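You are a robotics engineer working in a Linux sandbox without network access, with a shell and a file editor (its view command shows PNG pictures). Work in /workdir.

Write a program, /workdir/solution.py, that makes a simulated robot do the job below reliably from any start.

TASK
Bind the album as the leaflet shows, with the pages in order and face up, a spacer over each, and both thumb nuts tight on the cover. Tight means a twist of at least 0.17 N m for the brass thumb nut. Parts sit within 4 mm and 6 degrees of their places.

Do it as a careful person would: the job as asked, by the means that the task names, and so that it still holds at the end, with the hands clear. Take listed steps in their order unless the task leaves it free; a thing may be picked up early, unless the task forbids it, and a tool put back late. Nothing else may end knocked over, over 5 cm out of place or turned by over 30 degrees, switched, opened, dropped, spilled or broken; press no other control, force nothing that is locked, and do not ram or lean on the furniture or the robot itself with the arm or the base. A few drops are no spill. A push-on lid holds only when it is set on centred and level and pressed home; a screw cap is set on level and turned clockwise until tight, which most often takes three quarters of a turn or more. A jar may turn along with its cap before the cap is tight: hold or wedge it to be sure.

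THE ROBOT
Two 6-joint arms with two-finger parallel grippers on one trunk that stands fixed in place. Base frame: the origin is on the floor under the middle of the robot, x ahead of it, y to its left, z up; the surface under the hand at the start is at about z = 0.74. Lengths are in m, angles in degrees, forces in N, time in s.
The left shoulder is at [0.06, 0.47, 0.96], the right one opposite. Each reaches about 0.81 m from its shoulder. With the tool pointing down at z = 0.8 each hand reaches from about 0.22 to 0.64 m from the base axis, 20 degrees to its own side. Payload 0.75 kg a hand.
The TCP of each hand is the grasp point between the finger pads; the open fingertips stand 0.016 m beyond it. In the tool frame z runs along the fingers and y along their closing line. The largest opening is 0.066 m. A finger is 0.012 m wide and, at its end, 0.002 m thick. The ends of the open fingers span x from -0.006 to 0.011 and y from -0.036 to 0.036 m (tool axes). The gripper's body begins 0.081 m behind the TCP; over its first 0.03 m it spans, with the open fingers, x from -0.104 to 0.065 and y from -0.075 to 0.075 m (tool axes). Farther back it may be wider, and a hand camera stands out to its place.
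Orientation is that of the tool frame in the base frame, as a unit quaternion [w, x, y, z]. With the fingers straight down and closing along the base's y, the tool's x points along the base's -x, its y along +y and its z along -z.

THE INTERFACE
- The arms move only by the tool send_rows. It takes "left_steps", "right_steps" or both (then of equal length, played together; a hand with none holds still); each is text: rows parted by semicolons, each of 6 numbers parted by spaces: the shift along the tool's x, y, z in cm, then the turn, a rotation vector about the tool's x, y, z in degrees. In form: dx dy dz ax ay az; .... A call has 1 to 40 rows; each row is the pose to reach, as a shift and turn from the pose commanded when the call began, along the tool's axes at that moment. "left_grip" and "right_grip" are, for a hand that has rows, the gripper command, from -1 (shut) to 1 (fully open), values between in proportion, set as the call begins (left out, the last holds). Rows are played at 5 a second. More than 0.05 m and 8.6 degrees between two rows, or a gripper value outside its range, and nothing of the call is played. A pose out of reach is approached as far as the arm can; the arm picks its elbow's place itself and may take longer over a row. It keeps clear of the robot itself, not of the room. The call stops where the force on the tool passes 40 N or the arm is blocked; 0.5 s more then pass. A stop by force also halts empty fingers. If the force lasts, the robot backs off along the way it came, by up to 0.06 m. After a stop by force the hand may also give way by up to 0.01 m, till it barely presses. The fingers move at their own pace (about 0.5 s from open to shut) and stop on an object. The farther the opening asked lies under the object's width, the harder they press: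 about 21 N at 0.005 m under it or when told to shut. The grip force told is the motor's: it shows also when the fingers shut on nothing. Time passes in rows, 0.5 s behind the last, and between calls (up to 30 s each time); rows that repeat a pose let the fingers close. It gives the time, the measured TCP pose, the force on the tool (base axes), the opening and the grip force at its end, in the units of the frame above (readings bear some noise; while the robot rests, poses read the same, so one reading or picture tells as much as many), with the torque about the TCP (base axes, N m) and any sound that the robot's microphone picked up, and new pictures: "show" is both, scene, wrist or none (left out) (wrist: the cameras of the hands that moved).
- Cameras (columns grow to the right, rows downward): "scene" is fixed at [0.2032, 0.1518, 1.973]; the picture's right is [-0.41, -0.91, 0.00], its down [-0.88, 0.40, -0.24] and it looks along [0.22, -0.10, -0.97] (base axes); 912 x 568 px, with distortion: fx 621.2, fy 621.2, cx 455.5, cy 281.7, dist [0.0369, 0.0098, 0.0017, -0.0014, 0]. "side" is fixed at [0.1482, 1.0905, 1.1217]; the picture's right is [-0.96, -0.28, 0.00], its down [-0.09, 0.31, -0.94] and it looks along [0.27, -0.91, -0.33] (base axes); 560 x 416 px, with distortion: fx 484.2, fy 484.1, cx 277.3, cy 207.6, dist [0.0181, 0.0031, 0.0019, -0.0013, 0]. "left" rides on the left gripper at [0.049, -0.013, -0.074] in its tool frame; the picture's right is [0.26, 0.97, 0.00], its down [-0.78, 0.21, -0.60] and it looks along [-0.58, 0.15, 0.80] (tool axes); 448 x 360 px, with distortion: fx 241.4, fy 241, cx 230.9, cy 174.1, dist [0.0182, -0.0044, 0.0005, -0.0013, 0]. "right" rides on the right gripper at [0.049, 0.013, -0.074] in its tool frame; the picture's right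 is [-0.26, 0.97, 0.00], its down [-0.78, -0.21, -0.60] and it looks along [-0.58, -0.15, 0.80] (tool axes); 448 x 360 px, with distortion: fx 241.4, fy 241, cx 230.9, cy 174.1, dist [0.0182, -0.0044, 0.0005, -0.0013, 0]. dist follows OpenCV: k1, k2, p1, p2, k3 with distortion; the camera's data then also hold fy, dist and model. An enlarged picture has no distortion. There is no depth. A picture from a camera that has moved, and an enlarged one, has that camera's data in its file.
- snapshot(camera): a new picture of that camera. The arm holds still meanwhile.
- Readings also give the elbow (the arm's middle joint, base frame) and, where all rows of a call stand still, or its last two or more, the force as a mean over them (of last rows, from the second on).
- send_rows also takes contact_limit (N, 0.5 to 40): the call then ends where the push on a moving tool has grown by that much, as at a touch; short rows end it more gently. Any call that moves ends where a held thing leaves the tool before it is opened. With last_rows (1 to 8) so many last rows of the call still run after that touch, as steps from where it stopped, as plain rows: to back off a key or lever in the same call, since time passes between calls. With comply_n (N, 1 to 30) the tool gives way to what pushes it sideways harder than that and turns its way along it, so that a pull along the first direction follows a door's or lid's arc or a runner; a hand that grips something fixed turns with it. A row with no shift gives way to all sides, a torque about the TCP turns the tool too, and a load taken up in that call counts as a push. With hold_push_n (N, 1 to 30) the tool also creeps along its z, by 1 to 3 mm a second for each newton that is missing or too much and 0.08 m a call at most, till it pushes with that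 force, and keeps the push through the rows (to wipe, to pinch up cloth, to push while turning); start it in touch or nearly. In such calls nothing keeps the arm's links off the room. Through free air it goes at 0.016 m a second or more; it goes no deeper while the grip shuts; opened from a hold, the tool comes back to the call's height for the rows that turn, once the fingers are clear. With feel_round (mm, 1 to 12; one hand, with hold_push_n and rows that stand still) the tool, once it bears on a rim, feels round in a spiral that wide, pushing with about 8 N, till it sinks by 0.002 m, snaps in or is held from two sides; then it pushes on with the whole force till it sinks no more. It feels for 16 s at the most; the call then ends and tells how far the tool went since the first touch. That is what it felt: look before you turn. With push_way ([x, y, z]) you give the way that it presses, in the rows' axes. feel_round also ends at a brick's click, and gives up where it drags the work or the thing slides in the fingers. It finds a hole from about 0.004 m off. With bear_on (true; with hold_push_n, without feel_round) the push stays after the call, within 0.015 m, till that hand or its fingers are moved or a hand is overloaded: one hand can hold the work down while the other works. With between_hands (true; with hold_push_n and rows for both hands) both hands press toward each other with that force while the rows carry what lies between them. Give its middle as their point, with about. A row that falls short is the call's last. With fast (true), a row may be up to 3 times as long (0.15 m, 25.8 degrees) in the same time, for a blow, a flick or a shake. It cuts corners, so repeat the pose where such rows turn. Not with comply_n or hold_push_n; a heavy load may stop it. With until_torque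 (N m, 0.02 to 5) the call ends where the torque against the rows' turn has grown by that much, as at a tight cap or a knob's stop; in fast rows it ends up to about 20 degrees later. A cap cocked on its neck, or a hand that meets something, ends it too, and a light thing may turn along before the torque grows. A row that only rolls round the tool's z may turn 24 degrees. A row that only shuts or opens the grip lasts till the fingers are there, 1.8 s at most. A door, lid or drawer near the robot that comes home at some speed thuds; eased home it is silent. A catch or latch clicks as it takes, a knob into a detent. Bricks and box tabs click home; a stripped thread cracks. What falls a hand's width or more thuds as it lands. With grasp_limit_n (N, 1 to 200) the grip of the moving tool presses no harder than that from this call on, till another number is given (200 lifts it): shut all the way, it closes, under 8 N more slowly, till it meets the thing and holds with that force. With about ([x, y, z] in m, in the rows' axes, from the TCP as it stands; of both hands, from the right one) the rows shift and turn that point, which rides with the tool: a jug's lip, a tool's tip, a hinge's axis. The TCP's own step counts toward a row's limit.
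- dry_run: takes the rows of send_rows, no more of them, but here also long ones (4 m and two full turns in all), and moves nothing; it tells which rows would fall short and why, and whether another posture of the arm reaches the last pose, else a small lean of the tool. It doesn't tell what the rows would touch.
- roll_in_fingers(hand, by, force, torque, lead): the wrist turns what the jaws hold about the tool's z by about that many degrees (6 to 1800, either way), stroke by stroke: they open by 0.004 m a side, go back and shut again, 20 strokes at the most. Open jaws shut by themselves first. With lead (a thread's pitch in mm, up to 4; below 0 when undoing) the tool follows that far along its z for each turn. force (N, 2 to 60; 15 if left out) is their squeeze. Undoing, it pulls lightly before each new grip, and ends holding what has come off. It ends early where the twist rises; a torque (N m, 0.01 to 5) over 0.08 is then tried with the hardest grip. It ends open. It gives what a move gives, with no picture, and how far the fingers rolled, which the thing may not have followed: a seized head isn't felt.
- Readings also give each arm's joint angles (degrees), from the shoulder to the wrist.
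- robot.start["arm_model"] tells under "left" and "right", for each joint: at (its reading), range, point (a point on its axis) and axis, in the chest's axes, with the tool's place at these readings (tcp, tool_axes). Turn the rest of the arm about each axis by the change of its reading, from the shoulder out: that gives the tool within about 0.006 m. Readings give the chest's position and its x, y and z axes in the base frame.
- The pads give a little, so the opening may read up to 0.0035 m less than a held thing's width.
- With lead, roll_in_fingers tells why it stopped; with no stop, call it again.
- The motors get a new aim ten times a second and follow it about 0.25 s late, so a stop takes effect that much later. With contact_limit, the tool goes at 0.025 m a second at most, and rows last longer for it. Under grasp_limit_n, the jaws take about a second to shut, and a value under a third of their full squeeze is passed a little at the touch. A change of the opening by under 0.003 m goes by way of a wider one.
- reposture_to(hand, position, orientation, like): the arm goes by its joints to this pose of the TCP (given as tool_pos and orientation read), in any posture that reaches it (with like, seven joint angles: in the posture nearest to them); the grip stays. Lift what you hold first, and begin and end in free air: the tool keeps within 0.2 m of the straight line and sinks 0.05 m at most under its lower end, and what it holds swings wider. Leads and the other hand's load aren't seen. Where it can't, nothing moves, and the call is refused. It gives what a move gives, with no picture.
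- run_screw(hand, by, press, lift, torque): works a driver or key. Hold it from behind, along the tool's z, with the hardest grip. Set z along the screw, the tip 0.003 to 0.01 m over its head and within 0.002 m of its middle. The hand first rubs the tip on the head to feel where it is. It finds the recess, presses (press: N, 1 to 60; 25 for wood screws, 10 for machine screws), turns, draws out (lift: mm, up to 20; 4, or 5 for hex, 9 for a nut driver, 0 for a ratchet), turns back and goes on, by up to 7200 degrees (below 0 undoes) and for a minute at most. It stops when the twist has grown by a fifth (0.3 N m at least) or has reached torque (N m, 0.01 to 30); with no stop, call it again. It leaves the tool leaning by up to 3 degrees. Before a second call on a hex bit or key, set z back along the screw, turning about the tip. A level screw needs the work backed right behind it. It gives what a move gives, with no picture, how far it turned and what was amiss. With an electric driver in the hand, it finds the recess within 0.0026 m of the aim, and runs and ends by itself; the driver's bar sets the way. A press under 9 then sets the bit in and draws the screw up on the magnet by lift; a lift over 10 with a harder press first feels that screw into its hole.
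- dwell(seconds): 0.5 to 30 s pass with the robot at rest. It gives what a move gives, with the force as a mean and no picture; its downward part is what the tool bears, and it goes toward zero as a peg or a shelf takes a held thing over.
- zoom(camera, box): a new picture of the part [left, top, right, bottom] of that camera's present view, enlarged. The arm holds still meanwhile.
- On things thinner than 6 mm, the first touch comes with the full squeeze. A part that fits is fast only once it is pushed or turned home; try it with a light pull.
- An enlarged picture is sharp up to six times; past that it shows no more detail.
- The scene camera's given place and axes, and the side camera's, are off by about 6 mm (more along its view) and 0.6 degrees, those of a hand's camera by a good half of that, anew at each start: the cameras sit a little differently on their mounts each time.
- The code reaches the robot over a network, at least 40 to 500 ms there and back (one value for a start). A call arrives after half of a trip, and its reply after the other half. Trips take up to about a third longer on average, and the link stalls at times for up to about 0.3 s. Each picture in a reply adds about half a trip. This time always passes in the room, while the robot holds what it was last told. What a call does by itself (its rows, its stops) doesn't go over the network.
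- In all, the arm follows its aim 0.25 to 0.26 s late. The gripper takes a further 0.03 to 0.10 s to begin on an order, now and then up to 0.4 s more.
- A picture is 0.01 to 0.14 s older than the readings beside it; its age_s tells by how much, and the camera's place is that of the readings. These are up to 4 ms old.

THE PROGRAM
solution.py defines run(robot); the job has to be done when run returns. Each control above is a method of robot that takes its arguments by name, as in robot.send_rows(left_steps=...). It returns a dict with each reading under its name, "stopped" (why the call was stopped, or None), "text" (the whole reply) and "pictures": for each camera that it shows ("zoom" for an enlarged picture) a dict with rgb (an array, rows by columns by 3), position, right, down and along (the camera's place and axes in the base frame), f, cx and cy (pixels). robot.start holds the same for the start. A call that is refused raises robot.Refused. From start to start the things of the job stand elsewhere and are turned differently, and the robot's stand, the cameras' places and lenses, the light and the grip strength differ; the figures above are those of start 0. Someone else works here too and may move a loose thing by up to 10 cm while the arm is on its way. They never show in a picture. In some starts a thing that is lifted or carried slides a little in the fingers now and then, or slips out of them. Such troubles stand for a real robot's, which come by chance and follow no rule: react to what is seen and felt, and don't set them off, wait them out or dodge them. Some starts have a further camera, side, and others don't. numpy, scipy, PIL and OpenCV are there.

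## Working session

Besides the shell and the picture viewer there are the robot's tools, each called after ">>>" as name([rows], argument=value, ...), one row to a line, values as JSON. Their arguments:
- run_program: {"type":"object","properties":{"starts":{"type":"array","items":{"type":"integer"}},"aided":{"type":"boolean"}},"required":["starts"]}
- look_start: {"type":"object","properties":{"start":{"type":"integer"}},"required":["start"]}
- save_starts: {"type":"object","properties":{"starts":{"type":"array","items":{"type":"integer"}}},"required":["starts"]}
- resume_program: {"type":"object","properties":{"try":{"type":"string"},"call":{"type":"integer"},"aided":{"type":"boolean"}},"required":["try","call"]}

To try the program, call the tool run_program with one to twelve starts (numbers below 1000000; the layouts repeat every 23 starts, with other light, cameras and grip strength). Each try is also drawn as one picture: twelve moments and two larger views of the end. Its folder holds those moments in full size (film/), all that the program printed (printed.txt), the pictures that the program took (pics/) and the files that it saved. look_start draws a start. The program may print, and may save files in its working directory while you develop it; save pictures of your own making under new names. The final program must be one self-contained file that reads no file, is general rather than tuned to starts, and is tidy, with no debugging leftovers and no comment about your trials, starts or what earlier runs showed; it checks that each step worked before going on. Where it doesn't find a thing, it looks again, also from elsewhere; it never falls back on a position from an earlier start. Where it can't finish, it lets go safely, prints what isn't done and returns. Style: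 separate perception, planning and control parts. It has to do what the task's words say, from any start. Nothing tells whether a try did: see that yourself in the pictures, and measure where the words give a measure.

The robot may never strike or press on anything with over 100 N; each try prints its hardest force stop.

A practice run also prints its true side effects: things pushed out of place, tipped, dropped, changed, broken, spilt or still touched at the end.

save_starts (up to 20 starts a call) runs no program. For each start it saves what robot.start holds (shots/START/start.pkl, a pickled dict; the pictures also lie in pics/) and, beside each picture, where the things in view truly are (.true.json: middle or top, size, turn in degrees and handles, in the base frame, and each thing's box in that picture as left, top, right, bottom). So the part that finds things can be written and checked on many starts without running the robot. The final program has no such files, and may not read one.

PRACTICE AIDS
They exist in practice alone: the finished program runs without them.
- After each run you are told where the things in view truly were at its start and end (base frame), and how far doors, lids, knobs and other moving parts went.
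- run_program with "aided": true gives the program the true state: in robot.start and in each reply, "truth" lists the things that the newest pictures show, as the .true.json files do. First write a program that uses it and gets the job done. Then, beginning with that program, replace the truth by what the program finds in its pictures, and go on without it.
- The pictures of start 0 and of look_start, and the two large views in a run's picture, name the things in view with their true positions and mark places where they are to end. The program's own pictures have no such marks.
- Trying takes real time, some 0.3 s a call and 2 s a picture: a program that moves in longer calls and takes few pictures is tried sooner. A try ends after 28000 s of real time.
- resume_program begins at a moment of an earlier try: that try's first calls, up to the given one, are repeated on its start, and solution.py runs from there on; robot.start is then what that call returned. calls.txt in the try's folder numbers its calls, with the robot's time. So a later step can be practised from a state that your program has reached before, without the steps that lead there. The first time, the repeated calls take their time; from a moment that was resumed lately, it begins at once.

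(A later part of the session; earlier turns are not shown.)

```bash
cd /workdir; cat dev/src/s5_arm.py dev/src/s6_job.py
```

```text
# =============================================================================
# Control: one arm
# =============================================================================

class Stopped(Trouble):
    """A call ended before its last row."""


class Arm:
    """Moves one hand to true poses, against sag, friction and reading errors."""

    def __init__(self, robot, side):
        self.robot, self.side = robot, side
        self.linkage = LINKAGES[side]
        self.reply = robot.start
        self.command = self.reading
        self.error = np.zeros(6)
        self.errors = []
        self.trim = np.zeros(6)
        self.mount = (shift(*-place_of(TIP)) @ shift(0.049, 0.013 * self.linkage.mirror, -0.0736)
                      @ turn(z=90 + 14.85 * self.linkage.mirror) @ turn(x=-36.65))

    def read(self, name):
        return self.reply[f"{self.side}_{name}"]

    @property
    def reading(self):
        w, x, y, z = self.read("orientation")
        pose = shift(*self.read("tool_pos"))
        pose[:3, :3] = Rotation.from_quat([x, y, z, w]).as_matrix()
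        return pose @ TIP

    @property
    def q(self):
        return self.linkage.joints(self.reading)

    @property
    def pose(self):
        """Where the hand truly is, as far as known."""
        return displaced(self.reading, self.error)

    def joints_at(self, pose):
        """The joint readings at a true pose."""
        return self.linkage.joints(displaced(pose, -self.error))

    def expect_error(self, pose):
        """The reading error to expect at a pose, from the nearest postures seen."""
        if not self.errors:
            return np.zeros(6)
        postures, errors = map(np.array, zip(*self.errors))
        distance = length((postures - self.linkage.joints(pose)) * [1, 1, 1, 1, 1, 0.15])
        weight = np.linspace(1, 2, len(errors)) / (distance + 3) ** 4
        return weight @ errors / (weight.sum() + 1 / 60 ** 4)

    def send(self, commands, grip=None, **options):
        """Plays a list of commanded poses."""
        if "show" in options:
            commands = commands + commands[-1:]
        if grip is not None:
            options[f"{self.side}_grip"] = float(np.clip(2 * grip / WIDEST - 1, -1, 1))
        for first in range(0, len(commands), 40):
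            batch = commands[first:first + 40]
            steps = [TIP @ inverse(self.command) @ pose @ inverse(TIP) for pose in batch]
            rows = [np.r_[100 * place_of(step), turn_of(step)] for step in steps]
            text = "; ".join(" ".join(f"{value:.4f}" for value in row) for row in rows)
            self.reply = self.robot.send_rows(**{f"{self.side}_steps": text}, **options)
            self.command = batch[-1]
            why = self.reply["stopped"] or "out of reach" in self.reply["text"] and "sent out of reach"
            if why:
                say("stopped", self.side, why, [l[-100:] for l in self.reply["text"].split("\n") if "out of reach" in l])  # DEV
                self.command = self.aim_for(self.pose, self.q)
                raise Stopped(f"the {self.side} arm was {why}")

    def aim_for(self, pose, start):
        """The command that brings the joints from start to rest at a true pose."""
        q = self.joints_at(pose)
        least, most = self.linkage.play(q)
        way = np.clip((q - start) / 0.25, -1, 1)
        return self.linkage.hand(q - (least + most) / 2 + way * (most - least) / 2)

    @staticmethod
    def line(start, end, step):
        change = offset(start, end)
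        rows = int(max(length(change[:3]) / step, length(change[3:]) / 8.3)) + 1
        return [displaced(start, change * (row + 1) / rows) for row in range(rows)]

    def move(self, *poses, step=0.03, far=False, **options):
        """Goes through true poses on straight lines; if far, the reading error changes on the way."""
        commands, q = [self.command], self.q
        for pose in poses:
            if far:
                self.error = self.expect_error(pose)
            commands += self.line(commands[-1], self.aim_for(pose, q), step)
            q = self.joints_at(pose)
        self.send(commands[1:], **options)
        if length(place_of(self.reading) - place_of(self.command)) > 0.035:
            raise Trouble(f"the {self.side} arm fell short")

    def aim_from_above(self, pose):
        """Joint angles at a true pose, the aims that bring them there while sinking, and a run-up to these."""
        q, below = self.joints_at(pose), self.joints_at(raised(pose, -0.01))
        least, most = self.linkage.play(q)
        way = np.where((below - q) * [0, 1, 1, 0, 1, 0] < 0, -1, 1)
        aim = q - np.where(way > 0, least, most) + self.trim
        return q, aim, aim - way * (most - least + 0.5)

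    def settle(self, pose, learning=0.4, **options):
        """Sinks to a true pose, each joint always coming from the same side, and learns from the miss."""
        q, aim, run_up = self.aim_from_above(pose)
        command, run_up = self.linkage.hand(aim), raised(self.linkage.hand(run_up), 3 * MM)
        self.send(self.line(self.command, run_up, 0.02) + [run_up] + self.line(run_up, command, 0.005) + [command],
                  **options)
        self.trim = np.clip(self.trim + learning * np.clip(q - self.q, -1, 1), -2, 2)

    def line_up(self, pose, points, tolerance):
        """Settles until some points, given at the pose, lie well over their places."""
        for attempt in range(12):
            self.settle(pose)
            miss = carry(self.pose @ inverse(pose), points) - points
            say("  settle", np.round(miss * 1e3, 2).tolist())  # DEV
            if length(miss * [1, 1, 0.3]).max() < tolerance * (1 + attempt / 12):
                break

    def sink(self, start, end, step=0.004):
        """Goes on from one true pose to a lower one, with the joints loaded as they are."""
        aim = self.linkage.joints(self.command) + self.aim_from_above(end)[1] - self.aim_from_above(start)[1]
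        commands = self.line(self.command, self.linkage.hand(aim), step)
        self.send(commands + commands[-1:])

    def bear_down(self, force):
        """Presses on what the hand holds or touches; a force of 0 eases off."""
        aim = self.linkage.joints(self.aim_for(self.pose, self.q)) + self.linkage.lead_for(self.q, force)
        commands = self.line(self.command, self.linkage.hand(aim), 0.015)
        self.send(commands + commands[-1:])

    def roll(self, end, step, **options):
        """Turns the last joint alone to an angle; tells whether a rising torque ended that."""
        angle = end - self.q[5]
        angles = np.linspace(0, angle, int(abs(angle) / step) + 2)[1:]
        try:
            self.send([rolled(self.command, part) for part in angles], **options)
        except Stopped as stop:
            if "torque" not in str(stop):
                raise
            return True
        return False

    def reposture(self, pose):
        """Goes to a pose by the joints; this also tells the commanded pose anew."""
        tool = pose @ inverse(TIP)
        x, y, z, w = Rotation.from_matrix(tool[:3, :3]).as_quat()
        self.reply = self.robot.reposture_to(hand=self.side, position=place_of(tool).tolist(),
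                                             orientation=[float(v) for v in (w, x, y, z)])
        self.command = pose
        self.error = self.expect_error(pose)

    def set_grip(self, opening, rows=3):
        self.send([self.command] * rows, grip=opening)

    def view(self, box=None):
        """The hand camera's newest view, or a part of it enlarged, with the fingers masked."""
        picture = self.robot.zoom(camera=self.side, box=box)["pictures"]["zoom"] if box else self.reply["pictures"][self.side]
        view = View(picture, self.pose @ self.mount)
        for side in (1, -1):
            view.hide(carry(self.pose, finger_corners(self.read("opening"), side)))
        return view

    def take_bearings(self):
        """Corrects the hand's turn and height by the mat's grid in the newest picture; gives the view."""
        view = self.view()
        camera = pose_from_grid(view)
        if camera is not None and length(offset(view.pose, camera)[3:]) < 12:
            self.error = offset(self.reading, camera @ inverse(self.mount)) * [0, 0, 1, 1, 1, 1]
            self.errors.append((self.q, self.error))
            view.pose, view.levelled = self.pose @ self.mount, True
        return view


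# =============================================================================
# Control: handling parts on the table
# =============================================================================

class Bench:
    """Both arms, the table and the loose parts on it."""

    def __init__(self, robot):
        self.robot = robot
        self.arms = {side: Arm(robot, side) for side in LINKAGES}
        self.drifts = {side: [] for side in LINKAGES}
        self.loose, self.ghosts = list(KIT), []
        self.scene = self.planner = self.move = self.lost = None
        self.mapped = False
        self.count = 0

    @property
    def album(self):
        return self.planner.album

    def set_up(self):
        """Calibrates the hand cameras against the wall and maps the table."""
        for arm in self.arms.values():
            for pitch in (80, 95, 65):
                arm.reposture(shift(0.40, arm.linkage.shoulder[1], 1.15) @ turn(y=-pitch) @ DOWN)
                picture = self.robot.zoom(camera=arm.side, box=[110, 55, 350, 248])["pictures"]["zoom"]
                mount, share = camera_mount(View(picture, arm.mount), arm.read("opening"))
                say("mount", arm.side, "%.2f" % share, mmdeg(offset(arm.mount, mount)))  # DEV
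                if share > 0.8:
                    arm.mount = mount
                    break
            arm.reposture(berth(arm.side))
        view = View(self.robot.snapshot(camera="scene")["pictures"]["scene"])
        camera = pose_from_grid(view)
        self.scene = view.pose = view.pose if camera is None else camera
        self.planner = Planner(Table(view))
        say("table", camera is not None, np.round([self.planner.table.near, self.planner.table.left, self.planner.table.right, self.planner.table.leaflet[:, 0].min()], 3))  # DEV
        self.map_things(view)

    def park(self, *sides):
        for side in sides or self.arms:
            if length(place_of(self.arms[side].pose) - place_of(berth(side))) > 0.06:
                self.travel(self.arms[side], berth(side), grip=WIDEST)

    def map_things(self, view=None):
        """Finds the loose parts with the scene camera; those that it misses stay on the map until a hand does too."""
        if view is None:
            self.park()
            view = View(self.robot.snapshot(camera="scene")["pictures"]["scene"], self.scene)
        if self.album:
            self.map_album(view)
        fallen = [thing for thing in self.planner.things if thing.fallen]
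        known = fallen + ([self.album] if self.album else [])
        seen = survey(view, self.planner.table, self.missing(fallen), known, self.ghosts)
        things = fallen + seen
        for old in self.planner.things:
            if not old.fallen and old.kind in self.missing(things) and all(overlap(old, new) < 0.2 for new in seen):
                things.append(old)
        self.planner.things, self.mapped = things, True
        say("map", len(things), "of", len(self.loose), [(t.kind.name, round(t.score, 2)) for t in things if t.score < 0.62])  # DEV
        note("map", view=view, things=[(t.kind.name, t.pose, t.score) for t in things])  # DEV

    def map_album(self, view):
        """Follows the album, by its uppermost broad part, if that has clearly moved."""
        album = self.album
        count = max(index for index, kind in enumerate(KIT[:self.count + 1]) if kind is not SPACER)
        kind, level = KIT[count], level_of(count) - KIT[count].thickness
        yaws = yaw_of(album.pose) + np.arange(-75, 76, 5)
        match = search(view, kind, album.middle, (0.16, 0.16), yaws, z=TABLE + level)[0]
        pose = fit_outline(view, kind.outline, match.pose, LYING, (2, 1.5, 1))[0]
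        pose = shift(*self.drift(WORKER)) @ flat(*pose[:2, 3], yaw_of(pose))
        change = offset(album.pose, pose)
        say("map album %.2f" % match.score, mmdeg(change))  # DEV
        if match.score > 0.6 and (length(change[:2]) > 0.015 or abs(change[5]) > 7):
            self.planner.album = Thing(BACK, pose)
            self.album.top = album.top

    def drift(self, side):
        """How far an arm's positions lie from the scene camera's."""
        return np.median(self.drifts[side] or [(0, 0)], axis=0)

    def missing(self, things):
        """The kinds of the loose parts that are not among some things."""
        return list((collections.Counter(self.loose) - collections.Counter(t.kind for t in things)).elements())

    def look_down(self, side, point):
        """A hand camera's view of a point on the table from above."""
        self.park(*(other for other in self.arms if other != side))
        self.travel(self.arms[side], overlook(side, point), grip=WIDEST, show="wrist")
        return self.arms[side].take_bearings()

    def scan(self):
        """Looks for missing parts with the hand cameras, from places all over the table."""
        planner = self.planner
        for side, point in scan_points():
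            if not self.missing(planner.things):
                break
            view = self.look_down(side, point)
            planner.things += survey(view, planner.table, self.missing(planner.things), planner.standing,
                                     region=(point, (0.26, 0.26)))
            say("scan", side, [k.name for k in self.missing(planner.things)])  # DEV
            note("scan", view=view)  # DEV

    def twins_of(self, thing):
        """The poses of the other parts that look like a thing, on the table or on the posts."""
        poses = [other.pose for other in self.planner.things if other.kind is thing.kind and other is not thing]
        if self.album and thing.kind is NUT:
            poses += [self.album.pose @ shift(0, y * MM, self.album.top) for y in POSTS]
        if thing.kind is KIT[self.count] is SPACER:
            poses.append(self.album.pose @ shift(z=self.album.top - thing.top))
        return poses

    def find_lost(self):
        """Looks for a thing where it fell, from several sides, and notes whether it lies on something."""
        (thing, side), self.lost = self.lost, None
        others = [other for other in self.planner.standing if other is not thing]
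        guesses = resting_poses(thing.kind, thing.middle, others)
        for aside in ((0, 0, 0), (0.06, 0.04, 0), (-0.04, -0.06, 0)):
            view = self.look_down(side, thing.middle + aside)
            for twin in self.twins_of(thing):
                view.hide(carry(twin, np.c_[1.2 * thing.kind.body, np.full(len(thing.kind.body), thing.top)]))
            pose, quality = spot_fallen(view, thing.kind, guesses, 0.12)
            say("find lost", thing.kind.name, "quality %.2f" % quality, mmdeg(offset(thing.pose, pose)), "z %.1f lean %.1f" % ((carry(pose, thing.kind.middle)[2] - TABLE) / MM, lean_of(pose)))  # DEV
            note("fallen", view=view, kind=thing.kind.name, pose=pose, before=thing.pose, others=[(o.kind.name, o.pose, o.top) for o in others], count=self.count)  # DEV
            if quality > 1.0:
                thing.pose, thing.score = pose, 0.0
                thing.fallen = any(gaps_to(other.footprint, thing.kind, pose[None]) < 0.01 for other in others)
                if not thing.fallen:
                    thing.pose = flat(*pose[:2, 3], yaw_of(pose))
                return
        self.planner.things.remove(thing)

    def travel(self, arm, goal, load=None, **options):
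        arm.move(*self.planner.route(arm.side, arm.pose, goal, load), step=0.045, far=True, **options)

    def carry_to(self, goal, **options):
        """Travels with the held thing."""
        thing, side, grasp, _ = self.move
        body = np.c_[thing.kind.body, np.zeros(len(thing.kind.body))]
        self.travel(self.arms[side], goal, carry(inverse(grasp.hold), body), **options)
        if not self.holds(self.arms[side], grasp):
            raise Trouble(f"the {thing.kind.name} slipped out")

    def look(self, arm, thing, spread):
        """Places a thing anew from the hand camera's newest picture; gives how far it lay from the map's pose."""
        view = arm.take_bearings()
        if thing.fallen:
            pose, quality = spot_fallen(view, thing.kind, [thing.pose], spread, np.arange(-9, 10, 3))
        else:
            pose, quality = spot(view, thing, spread)
        say("look", arm.side, thing.kind.name, "grid", view.levelled, "quality %.2f" % quality, "moved", mmdeg(offset(thing.pose, pose)), "err", mmdeg(arm.error)[2:])  # DEV
        note("look", view=view, kind=thing.kind.name, pose=pose, before=thing.pose, q=arm.q, error=arm.error, side=arm.side)  # DEV
        if thing.fallen and quality < 1.0:
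            self.lost = thing, arm.side
            raise Trouble(f"the {thing.kind.name} does not lie as it seemed")
        if not thing.fallen and quality < 1.15:
            self.planner.things.remove(thing)
            self.ghosts.append(thing)
            raise Trouble(f"the {thing.kind.name} is not where it was")
        change = offset(thing.pose, pose)
        thing.pose = pose
        return change

    def pick(self, move):
        """Takes a thing, guided by the hand's camera. Gives its hold, or None if the thing calls for a new plan."""
        thing, side, grasp, goal = move
        arm = self.arms[side]
        if side == WATCHER:
            self.park(WORKER)
        elif goal is not None or thing.middle[1] > -0.24:
            self.park(WATCHER)
        self.planner.mishaps[grasp] += 1
        for height, spread in zip((0.11, 0.06) if thing.kind is BACK else (0.08, 0.03), (0.03, 0.008)):
            hover = thing.pose @ grasp.reach @ shift(z=-height)
            if spread > 0.01:
                self.travel(arm, hover, grip=WIDEST, show="wrist")
            else:
                arm.move(hover, show="wrist")
            change = self.look(arm, thing, spread)
            if (length(change[:3]) > spread or length(change[3:]) > 8
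                    or arm.linkage.slack(arm.joints_at(thing.pose @ grasp.reach)) < 1):
                return None
            if spread > 0.01 and thing.score:
                self.drifts[side].append(change[:2])
        hand = thing.pose @ grasp.reach
        arm.move(hand @ shift(z=-0.016), grip=grasp.opening)
        arm.move(hand, step=0.006)
        say("grasp off", mmdeg(offset(hand, arm.pose)))  # DEV
        self.mapped = False
        arm.set_grip(0.0, rows=4)
        say("closed", arm.read("opening"), arm.read("finger_force"), "off", mmdeg(offset(hand, arm.pose)))  # DEV
        if not self.holds(arm, grasp):
            raise Trouble(f"the fingers missed the {thing.kind.name}")
        self.planner.mishaps[grasp] -= 1
        self.move, thing.held = move, True
        return inverse(thing.pose) @ arm.pose

    @staticmethod
    def holds(arm, grasp):
        return (1.5 * MM if grasp.width < 10 * MM else 16 * MM) < arm.read("opening") < grasp.width + 5 * MM

    def let_go(self):
        thing, side, grasp, _ = self.move
        self.move, thing.held = None, False
        self.arms[side].set_grip(grasp.opening)

    def place(self, pose):
        """Carries the held thing to a pose on the table and lets go."""
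        thing, side, grasp, _ = self.move
        arm, hand = self.arms[side], pose @ grasp.hold
        self.carry_to(raised(hand, 0.02))
        arm.move(raised(hand, -1.5 * MM), step=0.006)
        say("placed", arm.read("opening"), mmdeg(offset(hand, arm.pose)))  # DEV
        thing.fallen &= pose is thing.pose
        thing.pose, thing.score = pose, 0.0
        self.let_go()
        arm.move(raised(hand, 0.03))

    def fetch(self, kind):
        """Moves things until the back lies at its site, or the worker holds another kind ready for the posts."""
        for _ in range(16):
            if kind in self.missing(self.planner.things) and not any(t.kind is kind for t in self.planner.things):
                self.map_things()
                self.scan()
            move = self.planner.rescue() or (self.planner.next_move if self.mapped else self.planner.direct_move)(kind)
            if move is None:
                self.map_things()
                continue
            say("move", move.thing.kind.name, move.side, "tilt", move.grasp.tilt, "rough" * int(move.grasp.rough), np.round(move.thing.middle[:2], 3), "->", None if move.pose is None else (np.round(move.pose[:2, 3], 3), round(yaw_of(move.pose))))  # DEV
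            hold = self.pick(move)
            if hold is None:
                continue
            if move.pose is None:
                return hold
            self.place(shift(*self.drift(move.side)) @ move.pose)
            if self.planner.is_site(move):
                return hold
        raise Trouble(f"the {kind.name} cannot be brought within reach")

    def use_up(self, thing):
        """Takes a thing off the list of loose parts."""
        if thing in self.planner.things:
            self.planner.things.remove(thing)
        self.loose.remove(thing.kind)

    def set_out_back(self):
        """Brings the back to where both arms can work on it."""
        if self.missing(self.planner.things):
            self.scan()
        self.fetch(BACK)
        self.planner.album = next(thing for thing in self.planner.things if thing.kind is BACK)
        self.use_up(self.album)

    def put_back(self):
        """Puts the thing in the hand back where it lay, or notes where it has left the hand."""
        thing, side, grasp, _ = self.move
        arm = self.arms[side]
        if self.holds(arm, grasp):
            with contextlib.suppress(Trouble):
                self.place(thing.pose)
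        if self.move:
            thing.pose, self.lost = arm.pose @ inverse(grasp.hold), (thing, side)
            self.let_go()

    def stand_down(self):
        """Frees the hands and takes them out of the way."""
        for side in (WATCHER, WORKER):
            arm = self.arms[side]
            if self.move and self.move.side == side:
                self.put_back()
            if arm.read("opening") < 40 * MM:
                arm.set_grip(44 * MM)
            with contextlib.suppress(Stopped):
                self.park(side)
            if arm.pose[2, 3] < TABLE + OVER_POSTS:
                arm.move(raised(arm.pose, OVER_POSTS))
            arm.reposture(berth(side))
        self.mapped = False

    def recover(self):
        """Clears the hands away after a step has failed, and sees how things lie."""
        self.stand_down()
        if self.lost:
            self.find_lost()
        if self.planner:
            self.map_things()
```

```bash
cd /workdir; cat dev/src/s7_bind.py dev/src/s8_nuts.py dev/src/s9_main.py
```

```text
# =============================================================================
# Control: binding
# =============================================================================

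class Watch:
    """The watcher at its post, which tells where a part is on or over the posts."""

    def __init__(self, bench):
        self.bench, self.arm = bench, bench.arms[WATCHER]
        self.watched = self.album = self.between = self.wide = self.fix = self.post = None

    def take_post(self):
        """Brings the camera to the posts, unless it is there, and finds them."""
        if self.watched is not self.bench.album:
            self.watched, self.between, self.post = self.bench.album, None, None
            self.album = shift(*self.bench.drift(WATCHER) - self.bench.drift(WORKER)) @ self.watched.pose
        for _ in range(3):
            hand = watch_pose(self.album)[0]
            miss = offset(hand, self.arm.pose)
            if self.post is self.arm.command and length(miss[:3]) < 0.015 and length(miss[3:]) < 3:
                break
            self.bench.travel(self.arm, hand, grip=WIDEST, show="wrist")
            self.wide = self.arm.take_bearings()
            self.post = self.arm.command
            self.fix = self.wide.pose @ inverse(View(self.arm.reply["pictures"][WATCHER]).pose)
            before = self.album  # DEV
            self.find_album(self.wide, 20 * MM)
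            say("post", self.wide.levelled, mmdeg(self.arm.error)[2:], mmdeg(offset(before, self.album)))  # DEV
            note("post", view=self.wide, album=self.album, count=self.bench.count)  # DEV

    def find_album(self, view, reach):
        """Measures the album and passes its pose on to the worker."""
        count = self.bench.count
        pose, share = sight_album(view, self.album, count, reach)
        if share < 0.6:
            say("album share %.2f" % share)  # DEV
            pose, share = best_of([(pose, share)] + [sight_album(view, self.album @ turn(z=yaw), count, 40 * MM)
                                                     for yaw in (0, -6, 6, -12, 12)])
        self.share = share  # DEV
        if share < 0.45:
            note("lost", view=view, album=self.album, count=count)  # DEV
            self.post = None
            raise Trouble("the album is not where it was")
        self.album = pose
        if self.between is None:
            self.between = self.bench.album.pose[:2, 3] - pose[:2, 3]
        self.bench.album.pose = flat(*pose[:2, 3] + self.between, yaw_of(pose))

    def shift_album(self, by):
        """Corrects where the worker takes the album to be."""
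        self.between += by
        self.bench.album.pose = shift(*by) @ self.bench.album.pose

    def close_up(self):
        corners = self.wide.project(carry(self.album, [[-0.016, 0, 0], [0.14, 0, POST_TOP + 0.01]]))
        middle, half = corners.mean(0), (np.ptp(corners[:, 1]) / 2 + 5) * np.array([1.245, 1])
        box = [int(value) for value in np.r_[middle - half, middle + half].clip(0, np.tile(self.wide.size, 2))]
        view = View(self.bench.robot.zoom(camera=WATCHER, box=box)["pictures"]["zoom"])
        self.wide.pose = view.pose = self.fix @ view.pose
        view.levelled = self.wide.levelled
        return view

    def locate(self, kind, guess, reach, held=True):
        """The pose of a part in the album's frame, and the share of its outline that fits."""
        view = self.close_up()
        before = self.album  # DEV
        pose, share = sight_part(view, kind, self.album @ guess, reach, held)
        view.blocks.append(block(kind, pose, 1))
        note("sight", view=view, kind=kind.name, part=pose, before=before, guess=guess, count=self.bench.count, reading=self.bench.arms[WORKER].reading, held=held, blocks=view.blocks)  # DEV
        self.find_album(view, 3 * MM)
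        say("sight", kind.name, "share %.2f %.2f" % (share, self.share), "rel", np.round(offset(np.eye(4), inverse(self.album) @ pose) * [1e3, 1e3, 1e3, 1, 1, 1], 1), "surprise", mmdeg(offset(guess, inverse(self.album) @ pose)), "album", mmdeg(offset(before, self.album))[[0, 1, 2, 5]])  # DEV
        return inverse(self.album) @ pose, share


class Binder:
    """Threads pages, spacers and the cover on the posts."""

    HOVER, PLUNGE, PAST_THREAD = 2.5 * MM, 8 * MM, 61 * MM
    HOLES = np.array([[0, y * MM, 0] for y in POSTS])

    def __init__(self, bench):
        self.bench, self.arm = bench, bench.arms[WORKER]
        self.watch = Watch(bench)
        self.hold = self.offered = None

    @property
    def album(self):
        return self.bench.album.pose

    @property
    def top(self):
        return level_of(self.bench.count)

    @property
    def held(self):
        """The held part's pose in the album's frame."""
        return inverse(self.album) @ self.arm.pose @ inverse(self.hold)

    def hand_for(self, pose):
        return self.album @ pose @ self.hold

    def assume(self, pose):
        self.hold = inverse(self.album @ pose) @ self.arm.pose

    def measure(self, kind, reach):
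        """Has the watcher tell where the held part is."""
        pose, share = self.watch.locate(kind, self.held, reach)
        if share < 0.5:
            raise Trouble(f"the {kind.name} is not in the hand as it should be")
        self.assume(pose)
        return pose

    def offer(self, kind):
        """Brings a part over the posts and into the watcher's sight."""
        self.hold = self.bench.fetch(kind)
        self.offered = self.bench.move.thing
        options = {"show": "wrist"} if kind is SPACER else {}
        self.bench.carry_to(self.hand_for(shift(z=POST_TOP + 0.014)), **options)
        if options:
            self.arm.take_bearings()
        self.watch.take_post()
        expected = self.held
        pose = self.measure(kind, 10 * MM)
        self.watch.shift_album(-0.7 * offset(self.album @ expected, self.album @ pose)[:2])
        self.assume(pose)

    def plunge(self, kind, start, goal):
        """Sinks the hand from a pose till the part is at its goal; tells whether both holes have followed."""
        self.arm.sink(start, self.hand_for(goal), 0.002)
        miss = carry(self.measure(kind, 4 * MM), self.HOLES) - self.HOLES - goal[2, 3] * UP
        return miss[:, 2].max() < 3.4 * MM and length(miss[:, :2]).max() < 3 * MM

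    def thread(self, kind):
        """Gets both holes onto the posts."""
        for x, y in ((0, 0), (0, 0), (-0.8, 0), (0.8, 0), (0, 0.7), (0, -0.7), (-1.5, 0), (1.5, 0)):
            self.arm.settle(self.hand_for(shift(z=POST_TOP + 6 * MM)), 0.8)
            self.measure(kind, 3 * MM)
            goal = shift(x * MM, y * MM, POST_TOP + self.HOVER)
            self.arm.line_up(self.hand_for(goal), carry(self.album @ goal, self.HOLES), 0.42 * MM)
            if (self.plunge(kind, self.hand_for(goal), raised(goal, -self.PLUNGE))
                    and self.plunge(kind, self.arm.pose, shift(z=self.PAST_THREAD))):
                return
        raise Trouble(f"the {kind.name} does not go on the posts")

    def lower(self, kind):
        """Slides the threaded part down, lets go of it there and rises."""
        with contextlib.suppress(Trouble):
            if self.top < self.PAST_THREAD - 0.015:
                self.arm.sink(self.arm.pose, self.hand_for(shift(z=self.top + 2 * MM)), 0.008)
                self.measure(kind, 4 * MM)
            self.arm.sink(self.arm.pose, self.hand_for(shift(z=self.top - 0.5 * MM)))
        self.bench.let_go()
        self.arm.move(raised(self.arm.pose, TABLE + OVER_POSTS - self.arm.pose[2, 3]))

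    def is_seated(self, kind):
        """Whether the part lies on the stack with the posts through its holes."""
        seat = shift(z=self.top)
        for _ in range(2):
            with contextlib.suppress(Trouble):
                self.watch.take_post()
                pose, share = self.watch.locate(kind, seat, 3 * MM, held=False)
                if share > 0.6 and length(carry(pose, self.HOLES) - carry(seat, self.HOLES)).max() < 3.2 * MM:
                    return True
        return False

    def add(self, kind):
        """Puts the next part on the stack, unless an earlier attempt has left it there."""
        if not (self.offered and self.is_seated(kind)):
            self.offered = None
            self.offer(kind)
            self.thread(kind)
            self.lower(kind)
            if not self.is_seated(kind):
                self.offered.pose, self.bench.lost = self.album @ shift(z=self.top), (self.offered, WORKER)
                raise Trouble(f"the {kind.name} does not lie on the stack")
        self.bench.use_up(self.offered)
        self.bench.count, self.offered = self.bench.count + 1, None
        self.bench.album.top = self.top


class Fastener:
    """Runs the thumb nuts down the posts and tightens them, guided by the worker's own camera."""

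    CLOSE_UP = [90, 30, 370, 255]
    HOVER, PLUNGE, HIGH = 2.5 * MM, 8 * MM, 38 * MM
    STARTED, SEATED, PITCH = POST_TOP - 4 * MM, level_of(len(STACK)), 0.8 * MM
    OPEN, STROKE = 50 * MM, 150
    PRESS, SNUG, TIGHT = 12.0, 0.12, 0.24
    GRIP = Grasp(NUT, ((0, 0, 5.3 * MM), 90, 24 * MM), 180, 0).hold

    def __init__(self, bench):
        self.bench, self.arm = bench, bench.arms[WORKER]
        self.hold = None
        self.play = np.eye(4)
        self.begun = set()

    def post(self, y):
        """The frame at the foot of a post."""
        return self.bench.album.pose @ shift(y=y * MM) @ self.play

    def find_cover(self, view, anew=False):
        """Takes the album's pose from that of its cover."""
        lift = shift(z=self.SEATED - COVER.thickness)
        pose, share = sight_cover(view, self.bench.album.pose @ lift, anew)
        say("cover share %.2f" % share, mmdeg(offset(self.bench.album.pose @ lift, pose)))  # DEV
        note("cover", view=view, pose=pose, guess=self.bench.album.pose @ lift)  # DEV
        if share < 0.45:
            raise Trouble("the album is not where it was")
        self.bench.album.pose = flat(*pose[:2, 3], yaw_of(pose), pose[2, 3] - lift[2, 3])

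    def come_over(self, y):
        """Takes the hand high over a post, with its camera over the cover, and finds the album."""
        self.bench.park(WATCHER)
        self.play = np.eye(4)
        hover = self.post(y) @ shift(z=POST_TOP + self.HIGH) @ self.hold
        if self.bench.move:
            self.bench.carry_to(hover, show="wrist")
        else:
            self.bench.travel(self.arm, hover, grip=self.OPEN, show="wrist")
        self.find_cover(self.arm.take_bearings(), anew=True)

    def measure(self, y, with_post=False):
        """Finds the held nut and the album in a close-up; gives the nut's pose at the post."""
        view = self.arm.view(self.CLOSE_UP)
        nut, share = sight_nut(view, self.arm.pose @ inverse(self.hold), 4 * MM, 1.5 * MM)
        say("held nut share %.2f" % share, mmdeg(offset(self.arm.pose @ inverse(self.hold), nut)))  # DEV
        note("nut", view=view, pose=nut)  # DEV
        if share < 0.4:
            raise Trouble("the nut is not in the hand as it should be")
        self.hold = inverse(nut) @ self.arm.pose
        view.hide(carry(nut, [[*corner, z] for corner in 1.08 * NUT.body for z in (0, NUT.thickness)]))
        self.find_cover(view)
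        if with_post:
            foot = self.bench.album.pose @ shift(y=y * MM)
            pose, share = sight_post(view, foot)
            say("post share %.2f" % share, np.round(place_of(inverse(foot) @ pose) * 1e3, 2))  # DEV
            if share < 0.5:
                raise Trouble("the post is not where it should be")
            self.play = shift(*place_of(inverse(foot) @ pose)[:2])
        say("nut rel", np.round(offset(np.eye(4), inverse(self.post(y)) @ nut) * [1e3, 1e3, 1e3, 1, 1, 1], 2))  # DEV
        return inverse(self.post(y)) @ nut

    def start_nut(self, y):
        """Sets a nut on a post and gives it its first turn."""
        hold = self.bench.fetch(NUT)
        thing = self.bench.move.thing
        self.hold = turn(z=-np.degrees(np.arctan2(hold[1, 0], hold[0, 0]))) @ hold
        self.come_over(y)
        self.arm.settle(self.post(y) @ shift(z=POST_TOP + self.HIGH) @ self.hold, 0.8)
        self.measure(y, with_post=True)
        for dx, dy in ((0, 0), (0, 0), (0.9, 0), (-0.9, 0), (0, 0.9), (0, -0.9)):
            self.arm.settle(self.post(y) @ shift(z=POST_TOP + 6 * MM) @ self.hold, 0.8)
            self.measure(y)
            nut = self.post(y) @ shift(dx * MM, dy * MM, POST_TOP + self.HOVER)
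            self.arm.line_up(nut @ self.hold, place_of(nut)[None], 0.45 * MM)
            self.arm.sink(nut @ self.hold, raised(nut, -self.PLUNGE) @ self.hold, 0.002)
            say("plunged", mmdeg(offset(self.post(y), self.arm.pose @ inverse(self.hold))))  # DEV
            place = place_of(self.measure(y))
            if place[2] < (POST_TOP + self.STARTED) / 2 and length(place[:2]) < 2 * MM:
                break
        else:
            raise Trouble("the nut does not go on its post")
        self.begun.add(y)
        self.bench.use_up(thing)
        try:
            self.stroke(self.STROKE, 23, self.SNUG, 0.7 * self.PRESS)
        finally:
            self.bench.let_go()

    def stroke(self, end, step, torque, press):
        """Turns the gripped nut while pressing the album to the table; tells whether the torque rose."""
        z0 = self.arm.pose[2, 3]  # DEV
        self.arm.bear_down(press)
        force = self.arm.read("force")  # DEV
        start = self.arm.q[5]  # DEV
        z1 = self.arm.pose[2, 3]  # DEV
        stopped = self.arm.roll(end, step, until_torque=torque)
        say("stroke", torque, stopped, "%.0f" % (self.arm.q[5] - start), force, self.arm.read("opening"), self.arm.read("moment"), "z %.1f %.1f %.1f" % ((z0 - TABLE) / MM, (z1 - z0) / MM, (self.arm.pose[2, 3] - z0) / MM), self.arm.read("force")[2])  # DEV
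        if not stopped:
            self.arm.bear_down(0.0)
        return stopped and self.arm.read("opening") > 18 * MM

    def find_nut(self, y):
        """Goes with open fingers to the nut on a post; gives its pose, or None if it is not there."""
        self.hold = self.GRIP
        self.come_over(y)
        guess = self.post(y) @ shift(z=(self.STARTED + self.SEATED) / 2)
        self.arm.settle(raised(guess, 0.018) @ self.GRIP, 0.8)
        view = self.arm.view(self.CLOSE_UP)
        nut, share = sight_nut(view, guess, 4 * MM, 2 * MM)
        say("find nut share %.2f" % share, mmdeg(offset(self.post(y), nut)))  # DEV
        note("nut", view=view, pose=nut)  # DEV
        return nut if share > 0.5 else None

    def take_hold(self, nut):
        """Turns the open hand back, centres it on a nut and grips; gives the nut's pose."""
        self.arm.roll(-self.STROKE, 23, grip=self.OPEN, show="wrist")
        for _ in range(3):
            view = self.arm.view()
            seen, share = sight_nut(view, nut, 5 * MM, 0.5 * MM)
            say("regrip share %.2f" % share, mmdeg(offset(nut, seen))[:3])  # DEV
            note("nut", view=view, pose=seen)  # DEV
            if share < 0.6:
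                raise Trouble("the nut is not on its post")
            self.bench.album.pose = shift(*offset(nut, seen)[:2]) @ self.bench.album.pose
            nut = flat(*seen[:2, 3], np.degrees(np.arctan2(*self.arm.pose[1::-1, 0])), nut[2, 3])
            miss = offset(nut @ self.GRIP, self.arm.pose)
            say("  miss", mmdeg(miss))  # DEV
            if length(miss[:2]) < 1.1 * MM and abs(miss[2]) < 1.2 * MM and length(miss[3:]) < 1.3:
                break
            self.arm.settle(nut @ self.GRIP, 0.6, show="wrist")
        self.arm.move(self.arm.pose, grip=32 * MM)
        self.arm.set_grip(0.0)
        say("gripped", self.arm.read("opening"))  # DEV
        if not 18 * MM < self.arm.read("opening") < 26 * MM:
            raise Trouble("the fingers missed the nut")
        return nut

    def drive(self, nut, snug=False):
        """Runs a nut down in quick strokes until it is snug, then slowly until it is tight."""
        seat = self.bench.album.pose[2, 3] + self.SEATED
        for _ in range(16):
            nut = self.take_hold(nut)
            start, height = self.arm.q[5], self.arm.pose[2, 3]
            if snug:
                stopped = self.stroke(start + 64, 4, self.TIGHT, self.PRESS)
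            else:
                stopped = self.stroke(self.STROKE, 23, self.SNUG, self.PRESS)
            advance = self.arm.q[5] - start
            hand = self.arm.pose
            self.arm.move(hand, hand, raised(hand, height - hand[2, 3]), grip=self.OPEN)
            if snug and stopped:
                return
            snug = stopped
            nut = raised(nut, -np.clip(advance / 360 * self.PITCH, 0, max(nut[2, 3] - seat, 0)))
        raise Trouble("the nut does not get tight")

    def fasten(self, y):
        """Puts a nut on a post, unless it is there, and makes it tight."""
        nut = self.find_nut(y) if y in self.begun else None
        if nut is None:
            if y in self.begun:
                self.begun.remove(y)
                self.bench.loose.append(NUT)
            self.start_nut(y)
            nut = self.post(y) @ shift(z=self.STARTED - self.PITCH / 2)
        self.drive(nut)

    def check(self, y):
        """Sees that a nut sits on the cover, and tries it once more."""
        nut = self.find_nut(y)
        if nut is None or (inverse(self.post(y)) @ nut)[2, 3] > self.SEATED + 2.5 * MM:
            raise Trouble("the nut does not sit on the cover")
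        self.drive(self.post(y) @ shift(z=self.SEATED), snug=True)


# =============================================================================
# The job
# =============================================================================

def steps_of(bench):
    binder, fastener = Binder(bench), Fastener(bench)
    return ([("mapping the table", bench.set_up), ("setting out the back", bench.set_out_back)]
            + [(f"threading the {kind.name}", functools.partial(binder.add, kind)) for kind in STACK]
            + [("fastening a nut", functools.partial(fastener.fasten, y)) for y in POSTS]
            + [("checking a nut", functools.partial(fastener.check, y)) for y in POSTS])


def work(bench, steps):
    """Takes the steps in order, each in several attempts; gives the names of those that are not done."""
    troubles = (Trouble, bench.robot.Refused, ValueError, cv2.error)

    def insist(action):
        for _ in range(3):
            with contextlib.suppress(*troubles):
                return action()
            say("stand down failed")  # DEV

    for index, (name, step) in enumerate(steps):
        checkpoint(name, (bench, steps[index:]))  # DEV
        for _ in range(6):
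            try:
                step()
                break
            except troubles as trouble:
                print(f"While {name}: {trouble}")
                say("TROUBLE", name, trouble, "" if isinstance(trouble, Trouble) else traceback.format_exc())  # DEV
                insist(bench.recover)
        else:
            return [name for name, _ in steps[index:]]
    insist(bench.stand_down)
    return []


def run(robot):
    bench = Bench(robot)
    undone = work(bench, steps_of(bench))
    print("Not done: " + ", ".join(undone) if undone else "The album is bound.")
```

```bash
cd /workdir; cat dev/src/s2_vision.py
```

```text
# =============================================================================
# Perception: cameras and the mat's grid
# =============================================================================

GRID = 0.0254


class View:
    """One picture, with its lens and the camera's pose."""

    def __init__(self, picture, pose=None):
        self.rgb = picture["rgb"].astype(np.float32)
        self.focal = np.array([picture["f"], picture.get("fy", picture["f"])])
        self.centre = np.array([picture["cx"], picture["cy"]])
        self.dist = np.array(picture.get("dist", np.zeros(5)), float)
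        self.size = np.array(self.rgb.shape[1::-1])
        self.pose = pose
        if pose is None:
            left, _, right = np.linalg.svd(np.c_[picture["right"], picture["down"], picture["along"]])
            self.pose = shift(*picture["position"])
            self.pose[:3, :3] = left @ right
        self.hidden = np.zeros(self.rgb.shape[:2], np.uint8)
        self.blocks = []
        self.levelled = False

    @property
    def eye(self):
        return place_of(self.pose)

    def project(self, points):
        local = (np.asarray(points) - self.eye) @ self.pose[:3, :3]
        x, y = (np.clip(local[..., i] / np.maximum(local[..., 2], 1e-3), -2, 2) for i in (0, 1))
        k1, k2, p1, p2, _ = self.dist
        r2 = x * x + y * y
        scale = 1 + k1 * r2 + k2 * r2 * r2
        return self.centre + self.focal * np.stack([x * scale + 2 * p1 * x * y + p2 * (r2 + 2 * x * x),
                                                    y * scale + 2 * p2 * x * y + p1 * (r2 + 2 * y * y)], -1)

    def rays(self, pixels):
        """Lines of sight in the camera's own axes."""
        normal = ((np.asarray(pixels, float) - self.centre) / self.focal).reshape(-1, 1, 2)
        straight = cv2.undistortPoints(normal, np.eye(3), self.dist).reshape(-1, 2)
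        return np.c_[straight, np.ones(len(straight))]

    def sees(self, pixels, margin=2):
        inside = ((pixels >= margin) & (pixels <= self.size - 1 - margin)).all(-1)
        at = np.clip(np.round(pixels), 0, self.size - 1).astype(int)
        return inside & (self.hidden[at[..., 1], at[..., 0]] == 0)

    def hide(self, points):
        """Marks the outline of some points as blocked from view."""
        cv2.fillConvexPoly(self.hidden, cv2.convexHull(self.project(points).astype(np.int32)), 1)

    def behind_blocks(self, points):
        """Which points lie behind one of the blocks, boxes given as (pose, corner, corner) in mm."""
        behind = np.zeros(len(points), bool)
        for pose, *corners in self.blocks:
            start = carry(inverse(pose), points)
            way = carry(inverse(pose), self.eye) - start
            crossings = (np.array(corners)[:, None] * MM - start) / np.where(abs(way) < 1e-9, 1e-9, way)
            behind |= np.maximum(crossings.min(0).max(1), 0) < crossings.max(0).min(1)
        return behind

    def from_above(self, centre, half, pitch, z):
        """A level plane seen from above (columns along x), and what of it is in sight."""
        xs, ys = (np.arange(-n, n + 1) * pitch for n in np.ceil(np.asarray(half) / pitch))
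        x, y = np.meshgrid(centre[0] + xs, centre[1] + ys)
        pixels = self.project(np.stack([x, y, np.full_like(x, z)], -1)).astype(np.float32)
        blur = max(0.3, 0.4 * pitch * self.focal[0] / length(self.eye - [*centre[:2], z]))
        image = cv2.remap(cv2.GaussianBlur(self.rgb, (0, 0), blur), pixels, None, cv2.INTER_LINEAR)
        return image, self.sees(pixels), np.array([x[0, 0], y[0, 0]])


def sample(image, pixels):
    return map_coordinates(image, [pixels[..., 1], pixels[..., 0]], order=1, mode="nearest")


def peak_offset(before, at, after):
    return np.clip(0.5 * (before - after) / np.minimum(before - 2 * at + after, -1e-9), -1, 1)


def thin_lines(view):
    """Pixels, normals and strengths of faint bright lines on a plain grey ground."""
    grey = view.rgb.mean(2)
    level = np.log(grey + 8)
    y, x = np.mgrid[-10:11, -10:11]
    angles = np.arange(16) * np.pi / 16
    responses = []
    for angle in angles:
        across = (x * np.cos(angle) + y * np.sin(angle)) / 1.1
        bell = np.exp(-across ** 2 / 2 - (y * np.cos(angle) - x * np.sin(angle)) ** 2 / 32)
        kernel = (1 - across ** 2) * bell
        kernel -= bell * kernel.sum() / bell.sum()
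        responses.append(cv2.filter2D(level, -1, (2 * kernel / abs(kernel).sum()).astype(np.float32)))
    responses = np.array(responses)
    best = responses.max(0)
    smooth = cv2.GaussianBlur(level, (0, 0), 1.0)
    colour = cv2.GaussianBlur(view.rgb, (0, 0), 1.5)
    window = np.ones((9, 9))
    plain = ((np.ptp(colour, axis=2) < 0.3 * (colour.max(2) + 8)) & (grey < 170) & (view.hidden == 0)
             & (cv2.dilate(smooth, window) - cv2.erode(smooth, window) < 0.42))
    plain[:5] = plain[-5:] = plain[:, :5] = plain[:, -5:] = False
    noise = 1.48 * np.median(abs(responses[::4][:, plain])) if plain.any() else 1.0
    rows, columns = np.nonzero(plain & (best > max(3.2 * noise, 0.012)))
    index, strength = responses[:, rows, columns].argmax(0), best[rows, columns]
    angle = (index + peak_offset(responses[index - 1, rows, columns], strength,
                                 responses[(index + 1) % 16, rows, columns])) * np.pi / 16
    pixels, normals = np.c_[columns, rows], np.c_[np.cos(angle), np.sin(angle)]
    before, after = sample(best, pixels - normals), sample(best, pixels + normals)
    step = abs(sample(smooth, pixels - 3 * normals) - sample(smooth, pixels + 3 * normals))
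    keep = (strength > before) & (strength > after) & (step < 1.2 * strength)
    pixels = pixels + normals * peak_offset(before, strength, after)[:, None]
    return pixels[keep], normals[keep], np.minimum(strength[keep], 0.08)


def pose_from_grid(view):
    """The camera's true turn and height from the mat's grid, or None if too little shows."""
    pixels, normals, weight = thin_lines(view)
    if len(pixels) < 200:
        return None
    rays = view.rays(pixels)
    axes = view.pose[:3, :3]
    steep = unit(rays) @ axes[2] < -0.3
    rays, normals, weight = rays[steep], normals[steep], weight[steep]
    planes = unit(np.cross(rays, np.c_[-normals[:, 1], normals[:, 0], 0 * weight]))
    for spread in np.repeat([0.15, 0.1, 0.06, 0.04, 0.04], 3):
        turned = planes @ axes.T
        across = (abs(turned[:, 0]) <= abs(turned[:, 1])).astype(int)
        along = np.eye(3)[1 - across]
        miss = (turned * along).sum(1)
        step = solve(np.cross(turned, along), -miss, weight / (1 + (miss / spread) ** 2) ** 2, 1e-3)
        axes = turn(*np.degrees(step))[:3, :3] @ axes
    good = abs(miss) < 0.12
    rays, across, weight = rays[good], across[good], weight[good]
    sight, normal = rays @ axes.T, np.eye(3)[across]
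    slope = -(sight * normal).sum(1) / sight[:, 2]
    spots = sight[:, :2] / sight[:, 2:] * (view.eye[2] - TABLE)
    away = length(spots - np.median(spots[sight[:, 2] <= np.median(sight[:, 2])], axis=0))
    near = weight / (1 + (away / 0.15) ** 4)
    heights = view.eye[2] - TABLE + np.arange(-0.02, 0.02, 0.0005)
    comb = (near * np.exp(2j * np.pi * np.outer(heights, slope) / GRID)) @ normal[:, :2]
    best = abs(comb).sum(1).argmax()
    eye = np.r_[-np.angle(comb[best]) / (2 * np.pi) * GRID, heights[best]]
    for spread, extent in np.repeat([(3, 0.15), (2, 0.2), (1.5, 0.3), (1, 0.5), (0.6, 1), (0.5, 1)], 2, axis=0):
        sight = rays @ axes.T
        ahead = (sight * normal).sum(1)
        line = np.round((eye[across] - ahead * eye[2] / sight[:, 2]) / GRID) * GRID
        plane = normal * eye[2] + np.outer(line - eye[across], UP)
        scale = view.focal[0] / length((plane @ axes)[:, :2])
        miss = (plane * sight).sum(1) * scale
        slopes = np.c_[np.cross(sight, plane), -sight[:, 2:] * normal[:, :2], ahead] * scale[:, None]
        step = solve(slopes, -miss, weight / (1 + (away / extent) ** 4) / (1 + (miss / spread) ** 2) ** 2, 1.0)
        axes, eye = turn(*np.degrees(step[:3]))[:3, :3] @ axes, eye + step[3:]
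    close = abs(miss) < 0.6
    view.grid_info = (int(close.sum()), round(close.mean(), 2), np.bincount(across[close], minlength=2))  # DEV
    if close.mean() < 0.5 or np.bincount(across[close], minlength=2).min() < 60:
        return None
    pose = shift(*view.eye[:2], TABLE + eye[2])
    pose[:3, :3] = axes
    return pose


def solve(slopes, values, weights, damping):
    """Weighted least squares."""
    normal = slopes.T @ (slopes * weights[:, None]) + damping * np.eye(slopes.shape[1])
    return np.linalg.solve(normal, slopes.T @ (weights * values))


# =============================================================================
# Perception: fitting outlines to edges
# =============================================================================

def trace(view, outline, pose):
    """The outline's points in sight: places, pixels and normals in the picture."""
    points, tangents, facing = outline.seen_from(carry(inverse(pose), view.eye))
    points, tangents = carry(pose, points), tangents @ pose[:3, :3].T
    pixels = view.project(points)
    along = unit(view.project(points + 0.1 * MM * tangents) - pixels)
    keep = facing & view.sees(pixels) & ~view.behind_blocks(points)
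    return points[keep], pixels[keep], np.c_[along[:, 1], -along[:, 0]][keep]


def edge_profiles(image, pixels, normals, steps):
    """How fast the colour changes along each normal, and how distinct that is, from 0 to 1."""
    tangents = np.c_[-normals[:, 1], normals[:, 0]]
    reach = np.r_[steps[0] - (steps[1] - steps[0]), steps, steps[-1] + (steps[1] - steps[0])]
    lines = pixels[:, None] + normals[:, None] * reach[:, None]
    colour = sum(cv2.remap(image, (lines + side * tangents[:, None]).astype(np.float32), None,
                           cv2.INTER_CUBIC, borderMode=cv2.BORDER_REPLICATE) for side in (-1.5, 0, 1.5)) / 3
    change = length(colour[:, 2:] - colour[:, :-2]) / (2 * (steps[1] - steps[0]))
    return change, change / (change + 0.04 * (colour[:, 1:-1].mean(2) + 40))


def seek_outline(view, outline, pose, reach):
    """Shifts an outline, by up to three reaches along x, y and z, to where it meets most edges."""
    points, pixels, normals = trace(view, outline, pose)
    if len(points) < 12:
        return pose
    slopes = np.stack([((view.project(points + way * MM) - pixels) * normals).sum(1) / MM for way in np.eye(3)])
    pitch = 1.5 / abs(slopes).max(1)
    shifts = np.stack(np.meshgrid(*(step * np.arange(-(far // step), far // step + 1)
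                                    for far, step in zip(reach, pitch))), -1).reshape(-1, 3)
    limit = int(np.dot(reach, abs(slopes)).max()) + 2
    _, sharp = edge_profiles(cv2.GaussianBlur(view.rgb, (0, 0), 1.2), pixels, normals, np.arange(-limit, limit + 1.0))
    score = sum(profile[np.round(shifts @ slope).astype(int) + limit] for profile, slope in zip(sharp, slopes.T))
    return shift(*shifts[(score / len(points) - 0.03 * (length(shifts) / max(reach)) ** 2).argmax()]) @ pose


def fit_outline(view, outline, pose, doubt, reaches=(6, 4, 2.5, 1.5, 1.5)):
    """Lays an outline on the picture's edges.

    doubt is how far the pose given may be off (three shifts, three turns).
    Gives the pose and the share of the outline that lies on an edge.
    """
    image = cv2.GaussianBlur(view.rgb, (0, 0), 0.8)
    start, doubt, share = pose, np.asarray(doubt, float), 0.0
    for reach in reaches:
        points, pixels, normals = trace(view, outline, pose)
        if len(points) < 12:
            return start, 0.0
        steps = np.arange(-2 * reach, 2 * reach + 0.1, 0.5)
        change, sharp = edge_profiles(image, pixels, normals, steps)
        peaks = np.zeros_like(sharp)
        peaks[:, 1:-1] = sharp[:, 1:-1] * (change[:, 1:-1] >= np.maximum(change[:, :-2], change[:, 2:]))
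        at = np.clip((peaks ** 2 * np.exp(-(steps / reach) ** 2 / 2)).argmax(1), 1, len(steps) - 2)
        each = np.arange(len(at))
        found = steps[at] + 0.5 * peak_offset(change[each, at - 1], change[each, at], change[each, at + 1])
        strength = peaks[each, at]
        local = carry(inverse(pose), points)
        slopes = np.stack([((view.project(carry(displaced(pose, 1e-3 * way), local)) - pixels)
                            * normals).sum(1) * 1e3 for way in np.diag(doubt)], 1)
        rows, pull = np.r_[slopes, np.eye(6)], offset(pose, start) / doubt
        miss = found
        for spread in (2 * reach, reach, reach / 2, reach / 3):
            weight = 2 * strength ** 2 / (1 + (miss / spread) ** 2) ** 2
            step = solve(rows, np.r_[found, pull], np.r_[weight, np.ones(6)], 0.0)
            miss = found - slopes @ step
        pose = displaced(pose, step * doubt)
        share = np.mean((abs(miss) < 1.0) & (strength > 0.3))
    return pose, share
```

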